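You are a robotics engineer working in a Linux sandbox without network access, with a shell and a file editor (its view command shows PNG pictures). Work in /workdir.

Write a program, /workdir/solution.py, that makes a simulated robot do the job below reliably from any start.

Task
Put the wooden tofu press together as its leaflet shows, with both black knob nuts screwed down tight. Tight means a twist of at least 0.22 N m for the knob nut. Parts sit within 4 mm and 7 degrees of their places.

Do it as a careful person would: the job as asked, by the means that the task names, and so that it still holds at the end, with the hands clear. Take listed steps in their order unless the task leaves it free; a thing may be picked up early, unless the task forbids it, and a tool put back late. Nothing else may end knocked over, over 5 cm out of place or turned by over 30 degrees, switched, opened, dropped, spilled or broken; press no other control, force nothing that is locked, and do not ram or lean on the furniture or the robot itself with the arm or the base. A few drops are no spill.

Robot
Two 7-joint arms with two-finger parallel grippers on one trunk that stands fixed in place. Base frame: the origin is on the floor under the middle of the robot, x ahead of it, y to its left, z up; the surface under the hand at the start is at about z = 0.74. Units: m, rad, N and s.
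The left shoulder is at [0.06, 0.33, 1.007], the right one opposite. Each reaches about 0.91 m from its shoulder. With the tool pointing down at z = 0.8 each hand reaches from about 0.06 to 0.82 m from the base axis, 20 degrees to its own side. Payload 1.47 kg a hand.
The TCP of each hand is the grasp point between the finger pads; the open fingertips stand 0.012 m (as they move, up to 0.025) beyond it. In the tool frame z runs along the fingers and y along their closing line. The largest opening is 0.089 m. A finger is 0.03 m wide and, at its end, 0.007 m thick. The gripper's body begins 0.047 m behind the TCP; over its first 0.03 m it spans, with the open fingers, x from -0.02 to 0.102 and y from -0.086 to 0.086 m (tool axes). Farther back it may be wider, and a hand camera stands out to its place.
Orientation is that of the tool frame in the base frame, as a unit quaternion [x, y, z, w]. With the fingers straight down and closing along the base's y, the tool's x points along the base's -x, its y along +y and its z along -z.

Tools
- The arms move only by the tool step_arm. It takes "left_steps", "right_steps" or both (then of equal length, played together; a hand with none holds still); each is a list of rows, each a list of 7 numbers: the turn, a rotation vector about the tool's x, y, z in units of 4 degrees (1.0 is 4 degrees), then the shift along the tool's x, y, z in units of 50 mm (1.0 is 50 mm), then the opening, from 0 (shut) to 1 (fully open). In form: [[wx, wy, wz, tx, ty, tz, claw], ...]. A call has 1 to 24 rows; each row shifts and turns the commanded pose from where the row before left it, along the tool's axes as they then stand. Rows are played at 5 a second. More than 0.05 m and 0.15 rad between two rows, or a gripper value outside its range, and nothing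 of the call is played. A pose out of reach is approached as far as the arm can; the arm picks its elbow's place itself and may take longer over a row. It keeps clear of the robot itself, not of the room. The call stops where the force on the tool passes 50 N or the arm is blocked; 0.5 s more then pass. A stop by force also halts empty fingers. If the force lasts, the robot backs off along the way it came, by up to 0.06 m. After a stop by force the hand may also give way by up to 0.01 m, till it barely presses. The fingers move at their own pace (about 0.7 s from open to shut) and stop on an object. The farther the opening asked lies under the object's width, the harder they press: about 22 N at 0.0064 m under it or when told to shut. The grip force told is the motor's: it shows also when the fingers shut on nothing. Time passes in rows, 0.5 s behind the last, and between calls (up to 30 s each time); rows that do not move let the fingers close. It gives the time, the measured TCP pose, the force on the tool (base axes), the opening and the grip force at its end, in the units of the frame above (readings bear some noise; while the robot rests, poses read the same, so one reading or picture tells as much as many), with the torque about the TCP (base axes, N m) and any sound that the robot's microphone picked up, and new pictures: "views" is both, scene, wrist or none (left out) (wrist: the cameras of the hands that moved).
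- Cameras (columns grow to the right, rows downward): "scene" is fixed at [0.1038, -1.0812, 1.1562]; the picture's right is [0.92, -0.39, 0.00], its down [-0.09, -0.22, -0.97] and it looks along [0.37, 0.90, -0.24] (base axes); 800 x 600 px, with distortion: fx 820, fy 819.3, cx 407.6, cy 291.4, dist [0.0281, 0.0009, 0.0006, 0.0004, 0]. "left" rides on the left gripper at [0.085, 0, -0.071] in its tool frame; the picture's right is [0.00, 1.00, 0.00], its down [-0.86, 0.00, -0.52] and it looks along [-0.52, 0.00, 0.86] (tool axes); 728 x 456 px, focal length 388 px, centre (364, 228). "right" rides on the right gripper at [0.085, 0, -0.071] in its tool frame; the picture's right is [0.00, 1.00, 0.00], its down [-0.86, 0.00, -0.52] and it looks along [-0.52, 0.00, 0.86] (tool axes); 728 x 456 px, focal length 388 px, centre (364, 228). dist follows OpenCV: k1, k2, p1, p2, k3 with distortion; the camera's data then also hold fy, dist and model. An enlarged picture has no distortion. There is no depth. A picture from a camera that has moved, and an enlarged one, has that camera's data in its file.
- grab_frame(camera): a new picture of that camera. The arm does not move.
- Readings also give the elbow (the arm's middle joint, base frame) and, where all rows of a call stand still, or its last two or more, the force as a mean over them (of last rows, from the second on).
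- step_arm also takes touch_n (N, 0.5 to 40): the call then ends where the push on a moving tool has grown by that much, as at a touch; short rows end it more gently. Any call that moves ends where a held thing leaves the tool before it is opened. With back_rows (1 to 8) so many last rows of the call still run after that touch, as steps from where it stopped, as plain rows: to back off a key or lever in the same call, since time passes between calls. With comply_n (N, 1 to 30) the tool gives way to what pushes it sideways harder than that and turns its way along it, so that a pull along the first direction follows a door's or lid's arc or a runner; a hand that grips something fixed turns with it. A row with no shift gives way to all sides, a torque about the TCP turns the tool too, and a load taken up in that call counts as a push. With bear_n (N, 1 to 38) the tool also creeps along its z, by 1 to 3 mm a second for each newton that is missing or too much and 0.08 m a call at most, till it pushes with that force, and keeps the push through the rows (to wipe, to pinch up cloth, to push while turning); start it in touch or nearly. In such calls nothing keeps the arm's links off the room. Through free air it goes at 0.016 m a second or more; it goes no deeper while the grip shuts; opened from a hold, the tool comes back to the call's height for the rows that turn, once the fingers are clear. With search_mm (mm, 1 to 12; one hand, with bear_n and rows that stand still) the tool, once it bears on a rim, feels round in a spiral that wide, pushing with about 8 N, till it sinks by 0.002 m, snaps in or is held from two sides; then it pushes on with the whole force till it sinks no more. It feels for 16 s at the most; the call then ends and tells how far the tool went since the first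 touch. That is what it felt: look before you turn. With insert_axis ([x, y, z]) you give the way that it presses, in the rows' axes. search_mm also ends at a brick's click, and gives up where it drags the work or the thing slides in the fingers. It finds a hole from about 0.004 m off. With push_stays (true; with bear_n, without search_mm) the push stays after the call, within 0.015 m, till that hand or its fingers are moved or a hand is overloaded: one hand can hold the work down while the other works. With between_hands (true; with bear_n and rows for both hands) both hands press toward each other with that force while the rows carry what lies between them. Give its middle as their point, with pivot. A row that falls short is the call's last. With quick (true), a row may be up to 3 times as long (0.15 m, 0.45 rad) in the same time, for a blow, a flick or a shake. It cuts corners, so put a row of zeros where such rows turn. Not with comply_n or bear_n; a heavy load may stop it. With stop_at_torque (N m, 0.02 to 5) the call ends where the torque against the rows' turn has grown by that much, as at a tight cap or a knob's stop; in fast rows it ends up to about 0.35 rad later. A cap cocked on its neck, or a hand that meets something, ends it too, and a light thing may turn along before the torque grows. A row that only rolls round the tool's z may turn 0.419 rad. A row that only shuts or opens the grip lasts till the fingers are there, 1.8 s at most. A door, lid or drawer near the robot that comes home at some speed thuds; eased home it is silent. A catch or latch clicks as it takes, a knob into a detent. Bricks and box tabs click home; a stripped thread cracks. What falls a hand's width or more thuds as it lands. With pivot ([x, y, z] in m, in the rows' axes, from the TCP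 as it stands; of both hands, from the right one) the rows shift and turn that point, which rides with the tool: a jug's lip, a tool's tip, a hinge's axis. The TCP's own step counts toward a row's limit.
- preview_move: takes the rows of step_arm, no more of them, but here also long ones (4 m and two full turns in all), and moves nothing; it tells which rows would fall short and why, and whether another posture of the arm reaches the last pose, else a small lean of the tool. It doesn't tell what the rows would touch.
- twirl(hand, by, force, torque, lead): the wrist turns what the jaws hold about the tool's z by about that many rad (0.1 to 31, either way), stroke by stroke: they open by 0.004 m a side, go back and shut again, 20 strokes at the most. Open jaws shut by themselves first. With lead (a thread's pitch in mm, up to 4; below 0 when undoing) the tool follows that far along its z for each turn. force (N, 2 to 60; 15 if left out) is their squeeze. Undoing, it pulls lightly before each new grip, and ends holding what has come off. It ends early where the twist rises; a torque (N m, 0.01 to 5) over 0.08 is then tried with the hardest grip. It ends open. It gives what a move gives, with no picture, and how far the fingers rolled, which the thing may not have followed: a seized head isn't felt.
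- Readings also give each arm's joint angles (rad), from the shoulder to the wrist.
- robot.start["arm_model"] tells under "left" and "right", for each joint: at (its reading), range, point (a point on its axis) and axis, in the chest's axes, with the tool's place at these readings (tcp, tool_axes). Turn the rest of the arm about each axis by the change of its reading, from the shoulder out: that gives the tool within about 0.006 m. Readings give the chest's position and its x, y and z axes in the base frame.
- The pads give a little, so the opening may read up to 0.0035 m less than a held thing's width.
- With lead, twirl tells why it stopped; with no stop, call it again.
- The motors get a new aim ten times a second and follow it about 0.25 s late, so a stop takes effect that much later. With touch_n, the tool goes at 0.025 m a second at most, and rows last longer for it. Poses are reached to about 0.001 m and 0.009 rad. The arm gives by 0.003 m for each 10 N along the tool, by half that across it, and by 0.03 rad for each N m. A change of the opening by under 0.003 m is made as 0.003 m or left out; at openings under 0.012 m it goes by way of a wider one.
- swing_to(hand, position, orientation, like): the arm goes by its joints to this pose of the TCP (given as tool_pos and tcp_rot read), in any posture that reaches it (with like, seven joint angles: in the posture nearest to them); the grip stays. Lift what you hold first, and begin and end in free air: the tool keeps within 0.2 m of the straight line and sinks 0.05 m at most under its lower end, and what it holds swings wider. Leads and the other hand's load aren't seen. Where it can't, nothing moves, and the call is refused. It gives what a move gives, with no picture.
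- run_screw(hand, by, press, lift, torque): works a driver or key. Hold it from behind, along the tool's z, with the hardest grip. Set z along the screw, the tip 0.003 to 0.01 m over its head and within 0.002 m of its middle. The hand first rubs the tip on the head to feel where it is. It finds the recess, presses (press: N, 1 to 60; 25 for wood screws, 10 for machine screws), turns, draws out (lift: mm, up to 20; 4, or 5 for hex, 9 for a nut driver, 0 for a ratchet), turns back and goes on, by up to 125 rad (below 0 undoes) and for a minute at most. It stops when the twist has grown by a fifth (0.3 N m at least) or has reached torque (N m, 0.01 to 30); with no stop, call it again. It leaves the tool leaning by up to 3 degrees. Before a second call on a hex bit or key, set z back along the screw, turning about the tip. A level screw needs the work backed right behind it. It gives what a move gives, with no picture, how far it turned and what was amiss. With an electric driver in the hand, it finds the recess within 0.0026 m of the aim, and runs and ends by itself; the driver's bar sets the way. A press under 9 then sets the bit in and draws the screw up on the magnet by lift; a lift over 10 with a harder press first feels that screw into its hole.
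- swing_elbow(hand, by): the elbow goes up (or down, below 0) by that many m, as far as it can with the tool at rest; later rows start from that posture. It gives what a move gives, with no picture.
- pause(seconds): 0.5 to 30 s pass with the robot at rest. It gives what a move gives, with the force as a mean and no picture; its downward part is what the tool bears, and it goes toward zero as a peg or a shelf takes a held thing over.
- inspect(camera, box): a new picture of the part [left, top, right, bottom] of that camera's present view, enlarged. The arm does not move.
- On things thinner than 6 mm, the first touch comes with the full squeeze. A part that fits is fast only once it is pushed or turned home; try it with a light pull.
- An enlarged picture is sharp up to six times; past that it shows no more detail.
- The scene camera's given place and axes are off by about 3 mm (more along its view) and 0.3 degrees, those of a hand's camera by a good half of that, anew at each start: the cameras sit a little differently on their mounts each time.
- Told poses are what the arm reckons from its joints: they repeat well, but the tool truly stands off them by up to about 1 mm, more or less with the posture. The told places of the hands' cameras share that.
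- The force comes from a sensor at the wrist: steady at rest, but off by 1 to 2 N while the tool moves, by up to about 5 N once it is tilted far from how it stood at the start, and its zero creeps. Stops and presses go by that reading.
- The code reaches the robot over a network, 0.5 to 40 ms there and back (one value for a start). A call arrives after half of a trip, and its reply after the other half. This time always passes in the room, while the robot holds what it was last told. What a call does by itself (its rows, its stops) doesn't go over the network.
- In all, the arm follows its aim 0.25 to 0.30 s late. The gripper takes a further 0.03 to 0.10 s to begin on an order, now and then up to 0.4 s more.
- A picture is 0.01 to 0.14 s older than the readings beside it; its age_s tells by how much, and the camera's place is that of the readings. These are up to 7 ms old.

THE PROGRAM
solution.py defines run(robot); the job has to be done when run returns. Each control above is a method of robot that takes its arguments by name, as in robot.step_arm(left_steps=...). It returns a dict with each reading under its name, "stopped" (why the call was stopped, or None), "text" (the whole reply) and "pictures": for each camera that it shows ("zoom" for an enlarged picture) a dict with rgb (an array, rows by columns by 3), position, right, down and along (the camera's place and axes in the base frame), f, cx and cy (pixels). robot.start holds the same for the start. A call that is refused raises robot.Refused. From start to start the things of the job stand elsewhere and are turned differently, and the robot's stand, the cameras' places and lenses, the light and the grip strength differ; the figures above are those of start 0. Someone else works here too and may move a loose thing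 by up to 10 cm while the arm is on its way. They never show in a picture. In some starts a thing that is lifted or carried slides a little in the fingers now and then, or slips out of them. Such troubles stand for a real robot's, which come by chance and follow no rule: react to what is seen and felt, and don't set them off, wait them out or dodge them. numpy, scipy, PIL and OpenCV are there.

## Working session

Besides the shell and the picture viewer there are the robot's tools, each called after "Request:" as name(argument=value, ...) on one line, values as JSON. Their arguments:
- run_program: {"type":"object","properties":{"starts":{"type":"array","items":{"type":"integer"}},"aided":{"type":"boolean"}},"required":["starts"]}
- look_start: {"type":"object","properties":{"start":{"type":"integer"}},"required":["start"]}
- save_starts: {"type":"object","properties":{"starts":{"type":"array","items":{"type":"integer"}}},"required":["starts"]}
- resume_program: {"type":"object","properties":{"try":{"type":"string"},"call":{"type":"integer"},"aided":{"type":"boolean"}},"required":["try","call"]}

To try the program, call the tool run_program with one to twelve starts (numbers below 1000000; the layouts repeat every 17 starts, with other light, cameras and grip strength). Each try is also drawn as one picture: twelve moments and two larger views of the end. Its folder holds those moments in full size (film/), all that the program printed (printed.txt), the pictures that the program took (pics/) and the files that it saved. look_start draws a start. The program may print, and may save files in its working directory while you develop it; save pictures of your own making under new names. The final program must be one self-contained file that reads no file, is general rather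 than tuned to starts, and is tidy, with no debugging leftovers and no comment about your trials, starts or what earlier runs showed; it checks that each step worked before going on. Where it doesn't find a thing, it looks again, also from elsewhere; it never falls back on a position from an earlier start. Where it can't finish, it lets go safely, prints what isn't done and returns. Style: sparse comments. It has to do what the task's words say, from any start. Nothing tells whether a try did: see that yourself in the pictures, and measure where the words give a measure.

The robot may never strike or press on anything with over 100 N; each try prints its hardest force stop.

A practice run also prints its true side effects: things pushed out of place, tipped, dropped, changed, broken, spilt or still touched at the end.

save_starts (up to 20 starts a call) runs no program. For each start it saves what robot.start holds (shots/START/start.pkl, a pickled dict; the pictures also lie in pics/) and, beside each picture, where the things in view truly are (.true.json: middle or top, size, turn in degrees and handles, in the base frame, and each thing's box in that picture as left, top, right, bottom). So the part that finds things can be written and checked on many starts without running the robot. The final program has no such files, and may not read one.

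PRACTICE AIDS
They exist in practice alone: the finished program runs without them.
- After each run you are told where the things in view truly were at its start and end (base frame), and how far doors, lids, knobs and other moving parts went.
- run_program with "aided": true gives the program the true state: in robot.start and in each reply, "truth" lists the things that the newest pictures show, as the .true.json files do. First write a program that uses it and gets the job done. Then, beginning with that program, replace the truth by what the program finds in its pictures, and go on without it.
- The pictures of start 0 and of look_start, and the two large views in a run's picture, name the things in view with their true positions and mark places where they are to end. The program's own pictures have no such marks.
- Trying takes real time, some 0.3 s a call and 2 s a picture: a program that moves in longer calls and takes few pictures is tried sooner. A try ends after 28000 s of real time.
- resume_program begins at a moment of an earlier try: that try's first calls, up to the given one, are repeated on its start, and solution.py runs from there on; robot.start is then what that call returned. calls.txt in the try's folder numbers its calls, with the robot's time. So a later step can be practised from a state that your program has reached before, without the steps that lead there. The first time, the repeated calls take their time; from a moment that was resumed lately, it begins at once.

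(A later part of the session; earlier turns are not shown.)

```bash
cd /workdir; cat src/e_hand.py src/f_plan.py
```

```text
# ---------------------------------------------------------------- the arms

WIDEST, GUARD = 0.0887, 10
WRIST_BACK, WRIST_OFFSET, REACH, ROLL, STEEPEST = 0.2468, 0.076, 0.642, 2.7, 56 * DEG


class Hand:
    def __init__(self, robot, side):
        self.robot, self.side, start = robot, side, robot.start
        model = start['arm_model'][side]
        self.shoulder = np.array(start['chest position']) + np.array(model['point'][0]) @ np.array(start['chest axes'])
        self.outward = np.sign(model['point'][0][1])
        self.spin = np.sign(np.dot(model['axis'][6], model['tool_axes'][2]))
        self.camera_fix, self.bias, self.table_tint = np.eye(4), np.zeros(3), np.zeros(3)
        self.opening, self.load, self.grip, self.parked = WIDEST, None, None, True
        self.read(start)

    def read(self, reply):
        told = {key[len(self.side) + 1:]: value for key, value in reply.items() if key.startswith(self.side)}
        self.T = pose(told['tool_pos'] + self.bias, Rotation.from_quat(told['tcp_rot']).as_matrix())
        self.gap, self.joints = told['finger_gap'], told['joint angles']
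        self.force, self.torque = np.array(told.get('mean force', told['force'])), np.array(told['ft_torque'])

    def wrist(self, T):
        """For tool poses: the wrist as seen from the shoulder, the way that it offsets the tool, and the roll."""
        ahead, camera = T[..., :3, 2], T[..., :3, 0]
        back = T[..., :3, 3] - WRIST_BACK * ahead - self.shoulder
        out = unit(back * (1, 1, 0))
        out = unit(out - dot(out, ahead)[..., None] * ahead)
        return back - WRIST_OFFSET * out, out, np.arctan2(dot(np.cross(out, camera), ahead), dot(out, camera))

    def strain(self, T):
        """How awkward tool poses are for this arm; infinite where it can't take them."""
        wrist, _, roll = self.wrist(T)
        reach, tilt = norm(wrist, axis=-1), np.arccos(np.clip(-T[..., 2, 2], -1, 1))
        cost = (np.square(tilt / (30 * DEG)) + np.square(np.maximum(reach - 0.6, 0) / 0.028)
                + np.square(np.maximum(np.abs(roll) - 2, 0) / 0.5) + np.square(np.maximum(0.3 - reach, 0) / 0.05))
        across = np.maximum(-self.outward * T[..., 1, 3] - 0.1, 0)
        able = (reach < REACH) & (np.abs(roll) < ROLL) & (tilt < STEEPEST)
        return np.where(able, cost + np.square(across / 0.15), np.inf)

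    def within_reach(self, T):
        wrist = self.wrist(T)[0]
        over = norm(wrist[:2]) - np.sqrt(max(REACH ** 2 - wrist[2] ** 2, 0.01))
        return shifted(T, -max(over, 0) * unit(wrist * (1, 1, 0)))

    def crossing(self, goal, height, inward):
        """Level way from above the tool to above goal; the last joint never turns past its end."""
        joint = self.spin * self.joints[6]
        first, last = joint + wrap(self.wrist(self.T)[2] - joint), self.wrist(goal)[2]
        shift, tip = goal[:3, 3] - self.T[:3, 3], goal[:3, 2] - self.T[:3, 2]
        n = int(max((norm(shift[:2]) + 2 * inward) / 0.015, (abs(last - first) + norm(tip)) / 0.08)) + 2
        way = []
        for s in np.linspace(0, 1, n):
            T = np.eye(4)
            T[:3, 3] = (self.T[:3, 3] + s * shift) * (1, 1, 0) + height * Z - inward * min(1, 4 * s, 4 - 4 * s) * X
            T[:3, 2] = unit(self.T[:3, 2] + s * tip)
            T[:3, 0] = turn(T[:3, 2] * (first + s * (last - first))) @ self.wrist(T)[1]
            T[:3, 1] = np.cross(T[:3, 2], T[:3, 0])
            way.append(self.within_reach(T))
        return way

    def skin(self):
        """Points on the hand and its load, in the tool's axes."""
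        gaps = [round(gap, 2) for gap in (self.gap, self.gap if self.load else self.opening)]
        skin = hand_shape(min(gaps), max(gaps)).skin[::2]
        return np.vstack([skin, apply(inv(self.grip.T), self.load.kind.shape.skin[::2])]) if self.load else skin

    def play(self, poses, **options):
        """Leads the tool through the poses. Gives why it stopped, or None."""
        steps = [inv(A) @ B for A, B in zip([self.T, *poses], poses)]
        rows = [[*map(float, np.r_[turn_vector(S[:3, :3]) / (4 * DEG), S[:3, 3] / 0.05, self.opening / WIDEST])]
                for S in steps]
        for first in range(0, len(rows), 24):
            reply = self.robot.step_arm(**{self.side + '_steps': rows[first:first + 24]}, **options)
            self.read(reply)
            if self.load and self.gap < self.grip.width - 5 * MM:
                raise Dropped(f'the {self.load.kind.name} slipped out of the fingers')
            if reply['stopped']:
                return reply['stopped']
        return None

    def follow(self, way, **options):
        poses = [self.T]
        for T, after in zip(way, way[1:] + [None]):
            if after is None or np.greater(apart(poses[-1], after), (0.032, 0.11)).any():
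                poses += between(poses[-1], T, 0.04, 0.13)
        stopped = self.play(poses[1:], **options)
        if np.greater(apart(self.T, way[-1]), (5 * MM, 2 * DEG)).any():
            raise Trouble(f'the {self.side} arm did not get through ({stopped})')

    def go(self, T):
        self.follow([T], touch_n=GUARD)

    def feel(self, by, force=5, step=2 * MM):
        """Shifts the tool slowly until it touches something. Gives whether it did."""
        return self.play(between(self.T, shifted(self.T, by), step), touch_n=force) is not None

    def open(self, opening):
        self.opening = float(np.clip(opening, 0, WIDEST))
        self.play([self.T])

    def close_on(self, width):
        """Squeezes as hard as the fingers can. Gives whether they hold something that wide."""
        self.open(width - 14 * MM)
        return -4 * MM < self.gap - width < 2.5 * MM

    def rise(self, by):
        self.play(between(self.T, self.within_reach(shifted(self.T, by * Z)), 8 * MM))

    def straighten(self):
        """Brings the elbow back into the upright plane through shoulder and wrist, with the tool at rest."""
        if abs(self.joints[2]) > 0.4:
            self.read(self.robot.swing_elbow(hand=self.side, by=0.3))
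        q = self.joints
        if abs(q[2]) > 0.4 and (abs(q[1]) < 0.45 or self.T[2, 3] > 1.03):
            wrist = self.wrist(self.T)[0]
            like = [np.arctan2(wrist[1], wrist[0]), np.interp(norm(wrist), (0.35, 0.64), (-0.3, 0.6)), 0, q[3], 0, *q[5:]]
            self.read(self.robot.swing_to(hand=self.side, position=(self.T[:3, 3] - self.bias).tolist(), like=like,
                                          orientation=Rotation.from_matrix(self.T[:3, :3]).as_quat().tolist()))

    def rest(self, seconds=0.5):
        self.read(self.robot.pause(seconds=seconds))

    def look(self):
        self.rest()
        view = View(self.robot.grab_frame(camera=self.side)['pictures'][self.side], self)
        self.bias = self.bias + view.tool[:3, 3] - self.T[:3, 3]
        self.T = view.tool
        return view

    def close_ups(self, view):
        """Enlarged pictures of the strip between the fingers, where the view shows the load."""
        held = view.tool @ inv(self.grip.T)
        rows = view.project(apply(held, visible_edges(view, self.load.kind.shape, held, ())[0]))[0][:, 1]
        tops = np.arange(max(rows.min(initial=HEIGHT) - 30, 0), rows.max(initial=0) + 10, HEIGHT // 3)
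        boxes = [[WIDTH // 3, top, 2 * WIDTH // 3, top + HEIGHT // 3] for top in
                 sorted({int(min(top, HEIGHT - HEIGHT // 3)) for top in tops})]
        return [View(self.robot.inspect(camera=self.side, box=box)['pictures']['zoom'], self) for box in boxes]

    def facing(self, point, distance, tilt=0.0, roll=0.0):
        """The tool's pose that has the point a little above the middle of the picture, clear of the fingers."""
        out = point - self.shoulder
        R = turn(Z * np.arctan2(out[1], out[0])) @ turn(-Y * tilt) @ np.diag([1.0, -1, -1]) @ turn(Z * roll)
        return pose(point - R @ apply(MOUNT, distance * unit(np.array([0, -0.15, 1]))), R)


# ---------------------------------------------------------------- planning grips and ways

MAP = Grid(0.1, 1.1, -0.75, 0.8)
MARGINS = ((2, 2, 5.0), (4, 3, 1.6), (8, 4, 0.5), (14, 5, 0.0))  # mm sideways, mm downward, cost
CLUTTER_HEIGHT, LIFT, HOVER, PLAY = 34 * MM, 32 * MM, 10 * MM, 6 * MM
SIXTH = np.pi / 3
Grip = namedtuple('Grip', 'T width gap cost')
Plan = namedtuple('Plan', 'cost hand grip start lean goal')


class Heights:
    """How high things stand on each place of the table, grown by each of the margins."""

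    def __init__(self, shapes, clutter):
        top = np.full(MAP.size, TABLE, np.float32)
        for corners in sorted((apply(T, c) for shape, T in shapes for c in shape.corners), key=lambda c: c[:, 2].max()):
            outline = np.rint((corners[:, 1::-1] - MAP.corner[::-1]) / MAP.step * 8).astype(np.int32)
            cv2.fillConvexPoly(top, cv2.convexHull(outline), corners[:, 2].max(), shift=3)
        self.grown = np.stack([cv2.dilate(top, cv2.getStructuringElement(cv2.MORPH_ELLIPSE, (wide + 1,) * 2))
                               + high * MM for wide, high, _ in MARGINS], -1)
        self.clutter = TABLE + CLUTTER_HEIGHT * clutter

    def cost(self, points):
        """How tight the room is round the points; infinite where they would hit something."""
        cells = MAP.cells(points)
        clear = (points[:, 2, None] > self.grown[cells]).all(0).sum()
        return MARGINS[clear - 1][2] + 4 * (points[:, 2] < self.clutter[cells]).any() if clear else np.inf

    def lack(self, points, margin):
        """How far the points would have to rise to be clear."""
        cells = MAP.cells(points)
        return (np.maximum(self.grown[(*cells, margin)], self.clutter[cells] * (margin == -1)) - points[:, 2]).max()


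@lru_cache(None)
def grips(kind):
    """Ways to take a part: the tool's pose in the part's axes, and how poor a hold that is."""
    pad = np.array(list(itertools.product(np.arange(-14, 15, 2), [0], np.arange(-33, 0, 2)))) * MM
    ends = kind.middle + kind.half * np.array(list(itertools.product((-1, 1), repeat=3)))
    found = []
    for pinch, sign, entry, way in itertools.product(kind.pinches, (-1, 1), (X, Y, Z), (-1, 1)):
        if entry @ pinch or (sign < 0 and kind.folds > 1 and not pinch[2]):
            continue
        width, side = round(2 * kind.half @ pinch, 4), np.abs(np.cross(pinch, entry))
        face = kind.half * (1 - pinch) + pinch
        if kind.folds > 2:
            face[:2] = np.where(pinch[:2], 1, (2.5 if kind.round else 4.5) * MM)
        deepest, room = 2 * kind.half @ entry, face @ side
        depths = [d * MM for d in (7, 10, 13, 18, 24, 32) if d * MM < deepest + 2 * MM]
        shifts = [s * MM for s in (0, 6, -6, 14, -14, 22, -22, 32, -32, 46, -46, 60, -60) if abs(s) * MM < room + 4 * MM]
        for tilt, depth, shift in itertools.product(np.arange(-55, 56, 5) * DEG, depths, shifts):
            ahead = way * entry * np.cos(tilt) + side * np.sin(tilt)
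            R = np.stack([np.cross(sign * pinch, ahead), sign * pinch, ahead], 1)
            tip = way * entry * (depth - deepest / 2) + side * shift
            touched = (np.abs(tip + pad @ R.T) <= face).all(1)
            if touched.sum() < 8:
                continue
            patch = pad[touched]
            centre = patch.mean(0)
            T = pose(kind.middle + tip - finger_tip(width) * ahead, R)
            unseen = max(((ends - T[:3, 3]) @ R[:, 0]).max() - 0.078, 0)
            cost = (np.square(6 * MM / norm(patch - centre, axis=1).mean()) + np.square(centre[0] / (7 * MM))
                    + np.square((tip + R @ centre) @ side / (55 * MM)) + np.square(9 * MM / depth)
                    + min(unseen / (3 * MM), 6))
            found.append(Grip(T, width, min(width + 2 * PLAY, WIDEST), cost))
    return found


def leaned(T, lean):
    """The tool's pose leaned sideways about its fingertips, and the way up from there."""
    level = unit(np.cross(T[:3, 1], Z))
    return swung(T, apply(T, 0.02 * Z), level * lean), turn(level * lean) @ Z


def best_plan(kind, T, goals, rise, heights, hands, avoided, bound=np.inf):
    """The best grip that takes a part from pose T to one of the goals, coming down on that from so high."""
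    choices = grips(kind)
    G, own = np.array([g.T for g in choices]), np.array([g.cost for g in choices])
    starts = np.array([T @ twin for twin in kind.twins])
    goals, best = np.array(goals), Plan(bound, *[None] * 5)

    def strains(hand, poses, up):
        high = poses.copy()
        high[..., :3, 3] += up
        cost = np.maximum(hand.strain(poses), hand.strain(high)) + np.where(np.abs(poses[..., 2, 1]) > 0.3, np.inf, 0)
        for other, failed in avoided:
            near = norm(poses[..., :3, 3] - failed[:3, 3], axis=-1) < 0.04
            cost += 3 * ((other is hand) & near & ((poses[..., :3, :3] * failed[:3, :3]).sum((-1, -2)) > 2.85))
        return cost

    def cheapest(costs, poses, skin, most):
        found = (most, None)
        for k in np.argsort(costs):
            if costs[k] >= found[0]:
                break
            found = min(found, (costs[k] + heights.cost(apply(poses[k], skin)), k), key=lambda f: f[0])
        return found

    usable = np.flatnonzero(((starts[:, 2, :3] @ G[:, :3, 2].T).min(0) < -np.cos(STEEPEST))
                            & ((goals[:, 2, :3] @ G[:, :3, 2].T).min(0) < -np.cos(STEEPEST)))
    taking, leaving = starts @ G[usable, None], goals @ G[usable, None]
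    for hand in hands:
        leave = strains(hand, leaving, rise * Z)
        for lean, extra in ((0, 0), (4, 3), (-4, 3), (7, 5), (-7, 5)):
            tilt = Rotation.from_rotvec(unit(np.cross(taking[..., :3, 1], Z)).reshape(-1, 3) * lean * DEG)
            tilt = tilt.as_matrix().reshape(taking.shape[:2] + (3, 3))
            poses = taking.copy()
            poses[..., :3, :3] = tilt @ taking[..., :3, :3]
            poses[..., :3, 3] += 0.02 * (taking[..., :3, 2] - poses[..., :3, 2])
            take = strains(hand, poses, LIFT * tilt[..., 2]) + extra
            least = own[usable] + take.min(1, initial=np.inf) + leave.min(1, initial=np.inf)
            for i in np.argsort(least):
                if least[i] >= best.cost:
                    break
                grip = choices[usable[i]]
                shape = hand_shape(grip.width, grip.gap)
                last, b = cheapest(leave[i], leaving[i], shape.skin, best.cost - grip.cost - take[i].min())
                if b is None:
                    continue
                first, a = cheapest(take[i], poses[i], shape.skin, best.cost - grip.cost - last)
                if a is not None and not shape.holds(apply(inv(grip.T), kind.shape.skin), 1.5 * MM):
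                    best = Plan(grip.cost + first + last, hand, grip, starts[a], lean * DEG, goals[b])
    return best if best.hand else None


def best_strokes(T, heights, hands):
    """Hand and grip for turning the nut at T, and the angles about its rod between which that hand can go."""
    angles, best = np.arange(24) * 15, (np.inf, None)
    for grip in grips(NUT):
        tip = apply(grip.T, finger_tip(grip.width) * Z)
        if grip.T[1, 1] < 0.9 or grip.T[2, 2] > -np.cos(41 * DEG) or abs(tip[0]) > MM or grip.cost > best[0]:
            continue
        poses = np.array([T @ about(Z, angle) @ grip.T for angle in angles])
        room = [heights.cost(apply(P, hand_shape(grip.width, grip.gap).skin)) for P in poses]
        for hand, sixths in itertools.product(hands, (1, 2, 3, 4)):
            costs = hand.strain(poses) + room
            worst = np.max([np.roll(costs, -k) for k in range(4 * sixths + 1)], 0) + grip.cost + 4 / sixths
            if worst.min() < best[0]:
                low = yaw_of(T) + angles[worst.argmin()] * DEG
                best = (worst.min(), (hand, grip, low, low + sixths * SIXTH))
    if best[1] is None:
        raise Trouble('neither hand can turn the knob nut')
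    return best[1]


def best_way(hand, goal, heights):
    """Up, across and down to goal, as low as leaves room for the hand and its load."""
    skin = hand.skin()
    low, best = max(hand.T[2, 3], goal[2, 3]), (np.inf, None)
    for inward in (0, 0.07, 0.15):
        height = low
        while height + inward / 2 < min(best[0], 1.2):
            across = hand.crossing(goal, height, inward)
            lack = max(heights.lack(apply(T, skin), -1) for T in across) + 12 * MM
            if lack > MM:
                height += max(min(lack, 0.04), 5 * MM)
                continue
            up, down = ([hand.within_reach(shifted(T, z * Z)) for z in np.arange(0.01, height - T[2, 3], 0.01)]
                        for T in (hand.T, goal))
            if all(heights.lack(apply(T, skin), 0) < 0 for T in up[2:] + down[2:]):
                best = (height + inward / 2, [up + across[:1], across[1:], down[::-1] + [goal]])
            break
    if best[1] is None:
        raise Trouble(f'no free way for the {hand.side} hand')
    return best[1]
```

```bash
cd /workdir; cat src/g_scene.py src/g_wrench.py
```

```text
# ---------------------------------------------------------------- what stands where

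FREE = (0.02, 0.02, 0.01, 0.03, 0.03, 0.3)


class Thing:
    def __init__(self, kind, T):
        self.kind, self.T, self.seat, self.tight = kind, T, None, False

    @property
    def middle(self):
        return apply(self.T, self.kind.middle)


def calibrate(hand, views, base):
    """Finds how the camera sits on the hand from pictures of the base taken all round."""
    for _ in range(2):
        fits = [(view, fit(BASE.shape, base, [view], (), FREE, (5, 2.5, 1.2, 0.7))) for view in views]
        seen = [(view.tool, inv(view.tool @ hand.camera_fix) @ f.T) for view, f in fits if f.score > 0.6]
        if len(seen) < 3:
            raise Trouble('the base is not clear in the pictures')

        def misfit(x):
            errors = [inv(base @ flat_pose(*x[6:], 0)) @ tool @ nudge(x[:6]) @ T for tool, T in seen]
            errors = [np.r_[E[:3, 3] / (0.35 * MM), turn_vector(E[:3, :3]) / (0.08 * DEG)] for E in errors]
            return np.concatenate([*errors, x[:3] / (2 * MM), x[3:6] / 0.003])

        x = least_squares(misfit, np.zeros(9), x_scale=MM).x
        hand.camera_fix, base = nudge(x[:6]), base @ flat_pose(*x[6:], 0)
    return base


def spin_of(R):
    """The turn about z that comes nearest to R."""
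    return np.arctan2(R[1, 0] - R[0, 1], R[0, 0] + R[1, 1])


def settled(kind, T, rest):
    """The pose rest, slid and turned along the table to where T is."""
    spin = 0 if kind.round and abs(rest[2, 2]) > 0.9 else spin_of(T[:3, :3] @ rest[:3, :3].T)
    middle = apply(rest, kind.middle)
    return shifted(swung(rest, middle, Z * spin), (apply(T, kind.middle) - middle) * (1, 1, 0))


class Scene:
    def __init__(self):
        self.things, self.base, self.leaflet = [], None, None
        self.clutter = np.zeros(MAP.size, np.uint8)

    def of(self, kind):
        return [thing for thing in self.things if thing.kind is kind]

    def shapes(self, *without):
        return [(thing.kind.shape, thing.T) for thing in self.things if thing not in without]

    def bulk(self, *without):
        return self.shapes(*without) + ([] if self.leaflet is None else [(LEAFLET_BULK, self.leaflet)])

    def heights(self, *without):
        return Heights(self.bulk(*without), self.clutter)

    def occluders(self, kind, T, *without):
        near = [(shape, S) for shape, S in self.shapes(*without) if norm(S[:2, 3] - T[:2, 3]) < 0.3]
        racked = kind in (SIDE, END) and abs(T[2, 3] - TABLE - kind.floor) < 3 * MM
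        return near + [(RACK, T)] * int(racked)

    def fit(self, thing, views, T=None, **options):
        T = thing.T if T is None else T
        options.setdefault('loose', resting(T))
        return fit(thing.kind.shape, T, views, self.occluders(thing.kind, T, thing), **options)

    def move_base(self, T):
        T = flat_pose(*T[:2, 3], yaw_of(T))
        change = T @ inv(self.base.T)
        for thing in self.things:
            if thing is self.base or thing.seat is not None:
                thing.T = change @ thing.T

    def merit(self, thing, views, T):
        """How surely the pictures show the thing at T; None if they don't show that place."""
        kind, others, rated = thing.kind, self.occluders(thing.kind, T, thing), []
        for view in views:
            way = view.camera[:3, 3] - apply(T, kind.middle)
            seen = len(visible_edges(view, kind.shape, T, others)[0])
            rated.append((seen * (seen > 30) * unit(way)[2] ** 4 / norm(way) ** 3, view))
        rated = [pair for pair in sorted(rated, key=lambda pair: -pair[0])[:3] if pair[0] > 0]
        if not rated:
            return None
        weights, views = zip(*rated)
        fits = [self.fit(thing, [view], T, loose=[1.5 * MM] * 3 + [0.006] * 3, reaches=(3, 1.5, 0.7)) for view in views]
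        merit = np.average([f.score for f in fits], weights=weights)
        merit -= 0.5 * max(0.5 - colour_match(kind, T, views, others), 0)
        return merit - 0.5 * max(0.8 - bare_round(kind.shape, T, views, self.bulk(thing)), 0)

    def collides(self, thing, T):
        skin = thing.kind.shape.skin
        return any(shape.holds(apply(inv(S) @ T, skin), -3 * MM) for shape, S in self.shapes(thing))

    def refined(self, thing, views, T):
        """Merit and pose of the thing near T."""
        kind, found = thing.kind, []
        for guess in (T, swung(T, apply(T, kind.middle), Z * np.pi))[:1 + (kind is SIDE)]:
            fitted = self.fit(thing, views, guess, scan=3 * (len(views) == 1)).T
            found.append((self.merit(thing, views, fitted) or 0.0, settled(kind, fitted, guess)))
        return max(found, key=lambda pair: pair[0])

    def candidates(self, kind, views, rests):
        """Merits and poses of the places where the pictures may show such a part, the best first."""
        search, thing = Search(views, WORK, self.bulk()), Thing(kind, None)
        found = [self.refined(thing, views, T) for rest in rests
                 for _, T in search.best(kind, rest, yaw_range(kind, rest[2, 2] > 0.99), kind.count + 3)]
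        return sorted((pair for pair in found if not self.collides(thing, pair[1])), key=lambda pair: -pair[0])

    def find_leaflet(self, views):
        behind = apply(self.base.T, BASE.shape.skin)[:, 0].max()
        search = Search(views, Grid(behind - 0.04, behind + 0.2, -0.35, 0.45), self.shapes())
        guesses = search.best(LEAFLET, pose(TABLE * Z), np.arange(-110, -69) * DEG, 5)
        fits = [fit(LEAFLET.shape, T, views, self.shapes(), resting(T, tilt=0.02), (8, 4, 2)) for _, T in guesses]
        T = max(fits, key=lambda f: f.score).T
        self.leaflet = flat_pose(*T[:2, 3], yaw_of(T))

    def find_clutter(self, views):
        """Marks where the table bears coloured things that are not parts of the press."""
        odd, seen = 0, 0
        for view in views:
            image, valid = MAP.warp(view, TABLE + 0.012, self.bulk(), 5)
            tint = tints(image) - view.hand.table_tint
            odd, seen = odd + (valid & ((np.abs(tint[..., 0]) > 0.2) | (np.abs(tint[..., 1]) > 0.09))), seen + valid
        clutter = cv2.morphologyEx((odd > 0.6 * seen).astype(np.uint8), cv2.MORPH_OPEN, np.ones((3, 3)))
        self.clutter = cv2.dilate(cv2.morphologyEx(clutter, cv2.MORPH_CLOSE, np.ones((13, 13))), np.ones((5, 5)))



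# ---------------------------------------------------------------- screwing down

TIGHT, TIGHT_ENOUGH = 0.31, 0.26


class Wrench:
    """A hand that turns a knob nut to and fro between the angles high and low about its rod."""

    def __init__(self, nut, lowest, heights, hands):
        self.nut, self.lowest, self.firm = nut, lowest, False
        self.hand, self.grip, self.low, self.high = best_strokes(shifted(nut.T, (lowest - nut.T[2, 3]) * Z), heights, hands)

    @property
    def angle(self):
        middle = (self.low + self.high) / 2
        return middle + wrap(yaw_of(self.hand.T @ inv(self.grip.T)) - middle)

    @property
    def twist(self):
        hand = self.hand
        return (hand.torque + np.cross(hand.T[:3, 3] - self.nut.T[:3, 3], hand.force))[2]

    def at(self, angle, sunk=0.0):
        return flat_pose(*self.nut.T[:2, 3], angle, max(self.nut.T[2, 3] - sunk, self.lowest)) @ self.grip.T

    def swing(self, to, step=0.13, lead=0.0, **options):
        first = self.angle
        angles = np.linspace(first, to, int(abs(to - first) / step) + 2)[1:]
        return self.hand.play([self.at(angle, lead * (first - angle)) for angle in angles], **options)

    def turn(self, to, step, **options):
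        first, lead = self.angle, THREAD_PITCH * MM / (2 * np.pi)
        stopped = self.swing(to, step, lead, **options)
        self.nut.T = self.nut.T @ flat_pose(0, 0, self.angle - first, lead * (self.angle - first))
        return stopped

    def stroke(self):
        """Grips, turns and lets go. Gives the twist that the nut bore twice running, and whether the fingers slid."""
        hand, free = self.hand, self.twist
        holds = hand.close_on(self.grip.width)
        gap, twists, borne = hand.gap, [], 0
        while holds and self.angle > self.low + 2 * DEG and borne < TIGHT and len(twists) < 60:
            if self.firm:
                self.turn(self.angle - 3 * DEG, 1.2 * DEG)
                twists.append(self.twist - free)
                borne = max(borne, min(twists[-2:]) * (len(twists) > 1))
                self.firm = len(twists) < 3 or max(twists[-3:]) > 0.08
            else:
                self.firm, twists = self.turn(self.low, 0.1, stop_at_torque=0.1) is not None, twists + [0]
            holds = hand.gap < gap + 0.7 * MM
        self.log = twists, gap, hand.gap
        hand.open(self.grip.gap)
        return borne, not holds
```

```bash
cd /workdir; cat src/h_job.py; cat dev/hooks.py dev/res.sh dev/build.sh dev/common.py dev/log.sh
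```

```text
# ---------------------------------------------------------------- the job

SURE, LIKELY = 0.74, 0.58
FINDING_ORDER = (BAR, DRAIN, SIDE, END, LID, SLEEVE, BLOCK, NUT)


class Job:
    def __init__(self, robot):
        self.hands = [Hand(robot, side) for side in ('left', 'right')]
        self.scene, self.avoided = Scene(), []

    # moving about and looking

    def travel(self, hand, goal):
        for other in self.hands:
            if other is not hand and not other.parked:
                self.park(other)
        hand.parked = False
        up, across, down = best_way(hand, goal, self.scene.heights(hand.load))
        hand.follow(up)
        hand.straighten()
        hand.follow(across)
        hand.follow(down, **({'touch_n': GUARD} if goal[2, 3] < TABLE + 0.25 else {}))

    def park(self, hand):
        hand.parked = True
        self.travel(hand, hand.facing(np.array([0.34, 0.54 * hand.outward, TABLE]), 0.46))
        hand.parked = True

    def look_at(self, point, earlier=()):
        """A close picture of the point, from another side than the earlier pictures."""
        heights, options = self.scene.heights(), []
        for hand, distance, tilt, roll in itertools.product(self.hands, (0.24, 0.3), (0, 15, 30, 45), (0, -1, 1, -2, 2)):
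            T = hand.facing(point, distance, tilt * DEG, roll)
            eye = apply(T, MOUNT[:3, 3])
            hidden = any(shape.hides(apply(inv(S), eye), apply(inv(S), [point + 0.03 * unit(eye - point)]), 0)[0]
                         for shape, S in self.scene.shapes())
            cost = (0.3 * hand.strain(T) + 3 * heights.cost(apply(T, hand_shape(WIDEST, WIDEST).skin)) + 10 * distance
                    + 8 * (1 - unit(eye - point)[2]) + 0.5 * hand.parked + 3 * hidden
                    + sum(3 * np.exp(-np.square(norm(eye - view.camera[:3, 3]) / 0.08)) for view in earlier))
            options.append((cost, hand, T))
        cost, hand, T = min(options, key=lambda option: option[0])
        if cost == np.inf:
            raise Trouble('no place to look from')
        hand.opening = WIDEST
        self.travel(hand, T)
        return hand.look()

    def overview(self, places=((0.52, 0.24), (0.78, 0.24))):
        views = []
        for hand in self.hands:
            hand.opening = WIDEST
            for x, y in places:
                self.travel(hand, hand.facing(np.array([x, 0.03 + y * hand.outward, TABLE]), 0.42, 31 * DEG))
                views.append(hand.look())
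        return views

    def survey(self):
        scene = self.scene
        for hand in self.hands:
            hand.go(shifted(hand.T, max(1.06 - hand.T[2, 3], 0) * Z))
        views = self.overview()
        for hand in self.hands:
            hand.table_tint = table_tint([view for view in views if view.hand is hand])
        scene.things = []
        scene.base = Thing(BASE, scene.candidates(BASE, views, [pose(TABLE * Z)])[0][1])
        scene.things.append(scene.base)
        for hand in self.hands[::-1]:
            for roll in (-135, -45, 45, 135):
                poses = [hand.facing(apply(scene.base.T, 0.02 * Z), 0.31, tilt * DEG, roll * DEG)
                         for tilt in range(0, 45, 5)]
                self.travel(hand, min(poses, key=hand.strain))
                views.append(hand.look())
            scene.base.T = calibrate(hand, views[-4:], scene.base.T)
        scene.find_leaflet(views)
        self.find_missing(views)
        scene.find_clutter(views)

    def find_missing(self, views):
        scene = self.scene
        for kind in FINDING_ORDER:
            if len(scene.of(kind)) == kind.count:
                continue
            for merit, T in scene.candidates(kind, views, [pose((TABLE + kind.floor) * Z)])[:kind.count + 3]:
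                thing = Thing(kind, T)
                if len(scene.of(kind)) == kind.count or scene.collides(thing, T):
                    continue
                if 0.35 < merit < SURE:
                    views.append(self.look_at(thing.middle))
                    merit, thing.T = scene.refined(thing, views[-1:], T)
                if merit > LIKELY:
                    scene.things.append(thing)

    # taking and placing

    def take(self, thing, plan):
        scene, hand, grip = self.scene, plan.hand, plan.grip
        grasp, up = leaned(plan.start @ grip.T, plan.lean)
        hand.opening = grip.gap
        self.travel(hand, hand.within_reach(shifted(grasp, 2 * LIFT * up)))
        merit, thing.T = scene.refined(thing, [hand.look()], plan.start)
        if merit < LIKELY or np.greater(apart(thing.T, plan.start), (8 * MM, 8 * DEG)).any():
            raise Trouble(f'the {thing.kind.name} is not where it was seen')
        grasp, up = leaned(thing.T @ grip.T, plan.lean)
        hand.go(shifted(grasp, LIFT * up))
        if hand.feel(grasp[:3, 3] - hand.T[:3, 3], step=3 * MM) and apart(hand.T, grasp)[0] > 3 * MM:
            raise Trouble(f'the fingers met something above the {thing.kind.name}')
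        if not hand.close_on(grip.width):
            hand.open(grip.gap)
            raise Trouble(f'the fingers did not close on the {thing.kind.name}')
        held = inv(hand.T) @ thing.T
        slid = (apply(held, thing.kind.middle) - apply(inv(grip.T), thing.kind.middle)) * (1, 0, 1)
        hand.load, hand.grip, thing.seat = thing, grip._replace(T=inv(shifted(inv(grip.T), slid))), None
        self.note('gripped', hand, slid)
        hand.play(between(hand.T, shifted(hand.T, LIFT * up), 8 * MM))

    def held_pose(self, hand, views):
        """Where the load sits in the hand. It can only have slid and turned between the pads."""
        shape, taken, views = hand.load.kind.shape, inv(hand.grip.T), [view.from_tool() for view in views]
        across = np.abs(taken[1, :3]) > 0.7
        loose = np.r_[np.where(across, MM, 6 * MM), np.where(across, 0.1, 0.008)]
        fits = [fit(shape, taken, views, (), loose, reaches, 3) for reaches in ((), (4, 2))]
        fits.append(fit(shape, taken, views, (), loose, (), 3, shifted(taken, -4 * MM * hand.T[2, :3])))
        if max(found.score for found in fits) < 0.8:
            fits += [fit(shape, taken, views, (), loose, (5, 2.5, 1.2), 3, nudge((x, 0, z, 0, angle, 0)) @ taken)
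                     for x, z, angle in itertools.product((-0.006, 0, 0.006), (0, 0.008), (-0.3, -0.15, 0, 0.15, 0.3))]
        best = max(fits, key=lambda found: found.score)
        self.note('held', hand, fits, best, taken)
        if best.score < LIKELY:
            raise Trouble(f'the {hand.load.kind.name} sits askew in the fingers')
        return best.T

    def seat_seen(self, view, kind, place):
        """The place on the base as this picture shows it."""
        scene = self.scene
        base = scene.fit(scene.base, [view], loose=(0.01, 0.01, 0.003, 0.004, 0.004, 0.1), scan=2)
        self.note('base', base.score, base.seen)
        if base.score < LIKELY:
            raise Trouble('the base is not where it was seen')
        scene.move_base(base.T)
        if kind is not BLOCK:
            return base.T @ place
        lid = scene.of(LID)[0]
        T = base.T @ inv(scene.base.T) @ lid.T
        peg = scene.fit(lid, [view], T, loose=(2 * MM, 2 * MM, MM, 0.005, 0.005, 0.02), scan=2)
        return shifted(base.T @ place, apply(peg.T, 0.05 * Z) - apply(T, 0.05 * Z))

    def aim(self, hand, place, offset, attempt):
        """Brings the load just over its place. Gives how it sits in the hand, and that place."""
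        scene, thing, kind = self.scene, hand.load, hand.load.kind
        over = shifted(scene.base.T @ place @ hand.grip.T, (kind.mouth + HOVER) * Z)
        heights, skin = scene.heights(thing), hand.skin()
        asides = [hand.within_reach(shifted(over, 9 * MM * (x * over[:3, 0] + y * over[:3, 1]) * (1, 1, 0) + z * Z))
                  for z in (8 * MM, 20 * MM) for x in (-1, 1) for y in (-1, 1)]
        self.travel(hand, sorted(asides, key=lambda T: heights.cost(apply(T, skin)))[attempt % 2])
        view = hand.look()
        first = [view, *hand.close_ups(view)]
        for look in range(4):
            view = hand.look() if look else view
            held = self.held_pose(hand, first + [view] * look) if look < 2 else held
            thing.T = hand.T @ held
            seat = self.seat_seen(view, kind, place)
            if kind.folds > 2:
                seat = swung(seat, seat[:3, 3], Z * spin_of(thing.T[:3, :3] @ seat[:3, :3].T))
            goal = shifted(seat, (kind.mouth + HOVER) * seat[:3, 2] * np.sign(seat[2, 2]) + offset)
            miss = norm((apply(goal, kind.shape.skin) - apply(thing.T, kind.shape.skin))[:, :2], axis=1).max()
            self.note('miss', miss * 1e3)
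            if miss > 0.6 * MM:
                hand.go(goal @ inv(held))
            if look and miss < 1.5 * MM:
                break
        return held, seat

    def lower(self, hand, held, seat):
        """Lowers the load, gently where it meets the press. Gives None once it is in, else where it landed."""
        kind, free = hand.load.kind, (hand.force, hand.torque)

        def left():
            return apply(hand.T @ held, kind.middle)[2] - apply(seat, kind.middle)[2]

        def sink(to, force, step):
            return left() > to and hand.feel((to - left()) * Z, force, step)

        def seated():
            return left() < max(2.5 * MM, 0.25 * kind.mouth)

        stopped = sink(kind.mouth + 3 * MM, 4, 2.5 * MM) or sink(kind.mouth - 3.5 * MM, 2.5, 0.6 * MM)
        self.note('mouth', left() * 1e3, stopped)
        if stopped and not seated():
            hand.play([shifted(hand.T, -2 * MM * Z)] * 4)
            force, torque = hand.force - free[0], hand.torque - free[1]
            below = (apply(hand.T @ held, kind.shape.skin)[:, 2].min() - hand.T[2, 3]) * Z
            lever = np.cross(Z, torque - np.cross(below, force)) / max(force[2], 1)
            landed = apply(inv(hand.T @ held), hand.T[:3, 3] + lever + below)
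            allowed = min(0.25 / (norm(lever) + 1e-6), 7) - force[2]
            self.note('landed', left() * 1e3, force, landed * 1e3, allowed)
            if force[2] > 1.5 and allowed < 1 or sink(kind.mouth - 3.5 * MM, max(allowed, 2.5), 0.5 * MM):
                return None if seated() else landed
        if not sink(3 * MM, 6, 3 * MM) or not sink(3 * MM, 10, MM):
            sink(-3.5 * MM, 4, MM)
        self.note('down', left() * 1e3)
        return None if seated() else np.zeros(3)

    def release(self, hand):
        thing, hand.load = hand.load, None
        thing.T = hand.T @ inv(hand.grip.T)
        hand.open(hand.grip.gap)
        hand.rise(LIFT)

    def insert(self, hand, place):
        """Lowers the load into its place on the base and lets go."""
        thing, kind, offset = hand.load, hand.load.kind, np.zeros(3)
        for attempt in range(7):
            held, seat = self.aim(hand, place, offset, attempt)
            hover = hand.T
            landed = self.lower(hand, held, seat)
            if landed is None:
                hand.grip = hand.grip._replace(T=inv(held))
                self.release(hand)
                thing.T = settled(kind, thing.T, self.scene.base.T @ place) if kind is NUT else self.scene.base.T @ place
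                return
            missed = (apply(hand.T @ held, kind.middle) - apply(seat, kind.middle)) * (1, 1, 0)
            rim = np.sign(landed) * (np.abs(landed) > kind.rim) * (1, 1, 0)
            if rim.any():
                offset = (offset + missed) / 2 - seat[:3, :3] @ rim * 1.1 * MM
            else:
                offset = seat[:3, :3] @ turn(Z * (attempt * 2.4)) @ Y * 1.2 * MM * (attempt > 0)
            self.note('retry', offset * 1e3)
            hand.go(shifted(hand.T, (hover[2, 3] - hand.T[2, 3]) * Z))
        raise Trouble(f'the {kind.name} does not go in')

    def install(self, kind):
        scene = self.scene
        free = [k for k in range(kind.count) if k not in [thing.seat for thing in scene.of(kind)]]
        loose = [thing for thing in scene.of(kind) if thing.seat is None]
        twins = [about(Z, angle) for angle in range(0, 360, 15)] if kind is NUT else kind.twins
        plans = {(thing, k): best_plan(kind, thing.T, [scene.base.T @ kind.seats[k] @ twin for twin in twins],
                                       kind.mouth + HOVER, scene.heights(thing), self.hands, self.avoided)
                 for thing in loose for k in free}
        costs = {pair: plan.cost if plan else 30 for pair, plan in plans.items()}
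        thing, k = min(costs, key=lambda pair: (sum(cost for (t, k), cost in costs.items()
                                                    if (t is pair[0]) == (k == pair[1])), costs[pair]))
        plan = plans[thing, k]
        self.note('plan', thing, k, plan)
        place = inv(scene.base.T) @ plan.goal
        self.take(thing, plan)
        self.insert(plan.hand, place)
        thing.seat = k
        self.note('seated', thing, plan.hand, self.misfit(thing, [plan.hand.look()]))

    def misfit(self, thing, views):
        """How surely the pictures show a part that was put in, and how far it is from its place."""
        scene, kind = self.scene, thing.kind
        base = scene.fit(scene.base, views, loose=(0.01, 0.01, 0.003, 0.004, 0.004, 0.1), scan=2)
        if base.score > LIKELY:
            scene.move_base(base.T)
        place = base.T @ inv(scene.base.T) @ thing.T
        found = scene.fit(thing, views, place, loose=(2 * MM, 2 * MM, 3 * MM, 0.03, 0.03, 0.03), scan=3)
        off = inv(place) @ found.T
        return base, found, apply(off, kind.middle) - kind.middle, turn_vector(off[:3, :3])

    # screwing down

    def tighten(self, nut):
        scene = self.scene
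        wrench = Wrench(nut, scene.base.T[2, 3] + BAR_TOP * MM, scene.heights(nut), self.hands)
        hand, turned = wrench.hand, 0
        self.note('strokes', hand.side, np.arccos(-wrench.grip.T[2, 2]) / DEG, wrench.low / DEG, wrench.high / DEG)
        hand.opening = wrench.grip.gap
        self.travel(hand, shifted(wrench.at(wrench.high), LIFT * Z))
        for stroke in range(70):
            seen = scene.fit(nut, [hand.look()], loose=(2 * MM, 2 * MM, MM, 0.005, 0.005, 0.1), scan=2)
            if seen.score < LIKELY or turned > 10 * 2 * np.pi:
                break
            self.note('nut', seen, nut.T, turned)
            nut.T = flat_pose(*seen.T[:2, 3], yaw_of(seen.T), seen.T[2, 3])
            first = wrench.high + 0.1 - (wrench.high + 0.1 - yaw_of(nut.T)) % (SIXTH / 2)
            if not stroke:
                hand.go(shifted(wrench.at(first), LIFT * Z))
                if hand.feel(-LIFT * Z) and apart(hand.T, wrench.at(first))[0] > 3 * MM:
                    break
            wrench.swing(first)
            twist, slipped = wrench.stroke()
            self.note('stroke', twist, slipped, wrench)
            turned += first - wrench.angle
            if twist > (TIGHT_ENOUGH if slipped else TIGHT):
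                nut.tight = nut.T[2, 3] < wrench.lowest + 3 * MM
                break
            wrench.swing(wrench.high)
        hand.rise(LIFT)
        if not nut.tight:
            raise Trouble('the knob nut did not get tight')

    # the whole job

    def refresh(self):
        scene = self.scene
        for hand in self.hands:
            if not hand.parked:
                hand.play(between(hand.T, hand.within_reach(shifted(hand.T, max(0.95 - hand.T[2, 3], 0) * Z))))
        views = self.overview()
        scene.move_base(scene.fit(scene.base, views).T)
        for thing in [thing for thing in scene.things if thing.seat is None and thing is not scene.base]:
            merit, T = scene.refined(thing, views, thing.T)
            self.note('refresh', thing.kind.name, merit)
            if merit < LIKELY:
                scene.things.remove(thing)
        self.find_missing(views)
        scene.find_clutter(views)

    def work(self):
        scene = self.scene
        self.survey()
        for _ in range(4):
            try:
                for kind in STEPS:
                    while sum(thing.seat is not None for thing in scene.of(kind)) < kind.count:
                        self.install(kind)
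                for nut in scene.of(NUT):
                    if not nut.tight:
                        self.tighten(nut)
                break
            except Trouble as trouble:
                print('Trouble:', trouble)
                if isinstance(trouble, Dropped):
                    for hand in self.hands:
                        hand.load = None
                if any(hand.load for hand in self.hands):
                    raise
                self.refresh()
        for hand in self.hands:
            self.park(hand)

    def note(self, *args):
        pass


def run(robot):
    Job(robot).work()


# dev hooks
import sys, pickle, traceback
np.set_printoptions(precision=2,suppress=True,linewidth=200)
LOG=[]; VIEWS=[]; NOW=[0]
def six_of(T): return np.r_[T[:3,3]*1e3,turn_vector(T[:3,:3])/DEG]
_look=Hand.look
def look(self):
    v=_look(self); v.n=len(VIEWS); VIEWS.append(dict(side=self.side,rgb=v.rgb,f=v.f,centre=v.centre,tool=v.tool,gap=self.gap,fix=self.camera_fix,tint=self.table_tint,things=[(t.kind.name,t.T,t.seat) for t in JOB.scene.things],load=self.load and (self.load.kind.name,self.grip.T))); return v
Hand.look=look
_cu=Hand.close_ups
def close_ups(self,view):
    vs=_cu(self,view)
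    for v in vs: ZOOMS.append(dict(side=self.side,rgb=v.rgb,f=v.f,centre=v.centre,tool=v.tool,gap=self.gap,fix=self.camera_fix,tint=self.table_tint,things=[],of=len(VIEWS)-1,load=(self.load.kind.name,self.grip.T)))
    return vs
Hand.close_ups=close_ups
ZOOMS=[]
_read=Hand.read; ELBOW=[9]
def read(self,r):
    _read(self,r); self.text=r.get('text',''); self.F=r[self.side+'_finger_force']; e=r[self.side+'_elbow'][2]
    if e<ELBOW[0]-.02: ELBOW[0]=e; print('   elbow',self.side,e,r['time_s']) if e<1.1 else 0
Hand.read=read
_play=Hand.play
def play(self,poses,**o):
    r=_play(self,poses,**o)
    if r and 'as much as was asked' not in r and 'stop_at_torque' not in o: print('   STOP',self.side,r[:200],self.joints)
    return r
Hand.play=play
_fol=Hand.follow
def follow(self,way,**o):
    try: _fol(self,way,**o)
    except Trouble as t:
        print('   FAIL',self.side,six_of(self.T)[:3].round(),'goal',six_of(way[-1])[:3].round(),np.round(np.array(apart(self.T,way[-1]))*(1e3,57)),np.round(self.joints,2),'reach',round(norm(self.wrist(way[-1])[0]),3),[l for l in self.text.splitlines() if 'row' in l]); raise
Hand.follow=follow
_ref=Scene.refined
def refined(self,thing,views,T):
    r=_ref(self,thing,views,T)
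    if len(views)==1: print(f'   refined v{views[0].n}',thing.kind.name,round(r[0],2),six_of(inv(T)@r[1])[[0,1,5]])
    return r
Scene.refined=refined
def truth_of(job): return ''
def note(self,what,*a):
    if what=='held':
        h,fs,g,H=a; up=np.sign((h.T@H)[2,2]); print(f'   v{len(VIEWS)-1}',' '.join(f'{f.score:.2f}' for f in fs[:3]),len(fs),(six_of(inv(H)@g.T)[[0,1,2,4]]*(1,1,up,1)).round(1))
    elif what in('base','miss'): OUT[-1]+=f' {what[0]} '+' '.join(f'{x:.2g}' if x<9 else f'{x:.0f}' for x in a)
    elif what=='plan':
        thing,k,p=a
        if p: self.nominal=p.grip.T
        print('PLAN',thing.kind.name,thing.middle*1e3,k,p and f"{p.hand.side} cost {p.cost:.1f} tilt {np.arccos(-(p.start@p.grip.T)[2,2])/DEG:.0f} lean {p.lean/DEG:.0f} tip {apply(p.grip.T,finger_tip(p.grip.width)*Z)*1e3}")
    elif what=='gripped':
        OUT[-1]+=f' gap {a[0].gap} F{a[0].F}'
    elif what in('mouth','down'): OUT[-1]+=f' {what} {a[0]:.1f}'+'!'*(len(a)>1 and bool(a[1]))
    elif what=='seated':
        b,f,d,r=a[2]; print(f'   IN v{len(VIEWS)-1} b{b.score:.2f} {f.score:.2f} n{f.seen}',(d*1e3).round(1),(r/DEG).round(1))
    elif what=='nut': print(f'   nut v{len(VIEWS)-1} {a[0].score:.2f}',six_of(inv(a[1])@a[0].T)[[0,1,2,5]].round(1),f'z{a[0].T[2,3]*1e3-740:.1f} t{a[2]/2/np.pi:.1f}')
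    elif what=='stroke': OUT[-1]+=f' | {a[0]:.2f} {"slip" if a[1] else ""} '+' '.join(f'{t*100:.0f}' for t in a[2].log[0])+f' g{a[2].log[1]*1e3:.1f}'
    else: print('  ',what,*[np.round(x,3 if what in('nut','creep','stroke','closed','open') else 1).tolist() if isinstance(x,(float,np.ndarray)) else x for x in a])
Job.note=note
_init=Job.__init__
def init(self,robot):
    global JOB
    JOB=self; _init(self,robot)
Job.__init__=init
_run=run
_print=print; OUT=[]
def print(*a): OUT.append(' '.join(map(str,a)))
class Counter:
    def __init__(s,robot): s.r=robot; s.n=RESUME[1] if RESUME else 0
    def __getattr__(s,k):
        a=getattr(s.r,k)
        if not callable(a): return a
        def f(**kw):
            s.n+=1; return a(**kw)
        return f
RESUME=None; SNAPS={}
def snap(job):
    sc=job.scene; n=job.hands[0].robot.n
    if any(h.load for h in job.hands): return
    SNAPS[n]=dict(things=[(t.kind.name,t.T,t.seat,t.tight) for t in sc.things],leaflet=sc.leaflet,clutter=np.packbits(sc.clutter),hands=[{k:getattr(h,k) for k in ('camera_fix','bias','table_tint','opening','parked')} for h in job.hands])
    print(f'@{n}')
def snapped(f):
    def g(self,*a):
        snap(self); return f(self,*a)
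    return g
Job.install=snapped(Job.install); Job.tighten=snapped(Job.tighten)
_survey=Job.survey
def survey(self):
    if not RESUME: return _survey(self)
    s=pickle.load(open(f'/workdir/runs/{RESUME[0]}/snaps.pkl','rb'))[RESUME[1]]; sc=self.scene
    kinds={k.name:k for k in (BASE,)+STEPS}
    for name,T,seat,tight in s['things']:
        t=Thing(kinds[name],T); t.seat=seat; t.tight=tight; sc.things.append(t)
    sc.base=sc.of(BASE)[0]; sc.leaflet=s['leaflet']; sc.clutter=np.unpackbits(s['clutter'])[:MAP.size[0]*MAP.size[1]].reshape(MAP.size)
    for h,d in zip(self.hands,s['hands']): h.__dict__.update(d); h.rest()
Job.survey=survey
def run(robot):
    try: _run(Counter(robot))
    except Exception: print('Trace',traceback.format_exc().splitlines()[-1][:100]); sys.exc_info()[0] is Trouble or print(traceback.format_exc()[-500:])
    open('log.txt','w').write('\n'.join(OUT)+'\n'); _print('\n'.join(l[:150] for l in OUT if l.startswith(('Troub','Trace','Not')))[-400:])
    pickle.dump(SNAPS,open('snaps.pkl','wb'))
    VIEWS.extend(ZOOMS)
    for v in VIEWS: v['rgb']=cv2.imencode('.png',v['rgb'])[1]
    pickle.dump(VIEWS,open('views.pkl','wb'))
#!/bin/bash
cd /workdir; r=$1; n=$2; shift 2; echo "RESUME=('$r',$n)" > /tmp/res.py; dev/build.sh /tmp/res.py "$@"
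#!/bin/bash
cd /workdir; if [ "$1" = final ]; then cat src/*.py | grep -v 'self.note(' > solution.py; else cat src/*.py dev/hooks.py "$@" > solution.py; fi; python3 -m py_compile solution.py && wc -l solution.py
import glob, pickle, json, sys, time
exec(''.join(open(f).read() for f in sorted(glob.glob('/workdir/src/*.py'))))
np.set_printoptions(precision=2,suppress=True,linewidth=220)
class FakeHand:
    def __init__(s): s.gap=0.0887; s.camera_fix=np.eye(4)
def draw(view,shape,T,others=(),im=None,col=(255,0,0)):
    im=view.rgb.copy() if im is None else im
    p,_=visible_edges(view,shape,T,others)
    for u in view.project(apply(T,p))[0]: cv2.circle(im,(int(u[0]*16),int(u[1]*16)),16,col,-1,cv2.LINE_AA,4)
    return im
def montage(ims,cols,f,w=728):
    ims=[cv2.resize(i,(w,int(w*456/728)),interpolation=cv2.INTER_AREA) for i in ims]
    while len(ims)%cols: ims.append(np.zeros_like(ims[0]))
    cv2.imwrite(f,np.vstack([np.hstack(ims[i:i+cols]) for i in range(0,len(ims),cols)])[:,:,::-1])
def six_of(T): return np.r_[T[:3,3]*1e3,turn_vector(T[:3,:3])/DEG]
def load_views(f):
    H={'left':FakeHand(),'right':FakeHand()}; V=[]
    for name,side,d,gap,q in pickle.load(open(f,'rb')):
        v=View.__new__(View); v.hand=H[side]; v.hand.side=side; v.__dict__.update(d); v.fingers=fingers_shape(round(gap,3)); v.blurs={}; v.name=name; V.append(v)
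    return H,V
KINDS={k.name:k for k in (BASE,)+STEPS}
def load_run(d):
    V=[]
    for n,e in enumerate(pickle.load(open(f'/workdir/runs/{d}/views.pkl','rb'))):
        v=View.__new__(View); v.hand=FakeHand(); v.hand.side=e['side']; v.hand.camera_fix=e['fix']; v.hand.table_tint=e['tint']; v.__dict__.update(e); v.rgb=cv2.imdecode(e['rgb'],1); v.fingers=fingers_shape(round(e['gap'],3)); v.blurs={}; v.n=n; V.append(v)
    return V
def scene_of(v):
    sc=Scene()
    for name,T,seat in v.things:
        t=Thing(KINDS[name],T); t.seat=seat; sc.things.append(t)
    if sc.things: sc.base=sc.of(BASE)[0]
    return sc
def overlay(v,scale=1,items=None):
    im=cv2.resize(v.rgb,None,fx=scale,fy=scale,interpolation=cv2.INTER_CUBIC)
    items=items if items is not None else [(KINDS[n].shape,T) for n,T,_ in v.things]
    for i,(sh,T) in enumerate(items):
        p,_=visible_edges(v,sh,T,[o for j,o in enumerate(items) if j!=i])
        for u in (v.project(apply(T,p))[0]+.5)*scale-.5: cv2.circle(im,(int(u[0]*16),int(u[1]*16)),16,[(255,0,0),(0,255,0),(0,128,255),(255,0,255)][i%4],-1,cv2.LINE_AA,4)
    cv2.putText(im,f'v{v.n} {v.hand.side}',(5,20),0,.7,(255,255,0),2)
    return im
#!/bin/bash
sed 's/  */ /g; s/\[ /[/g; s/ \]/]/g' /workdir/runs/$1/log.txt | cut -c1-170
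```

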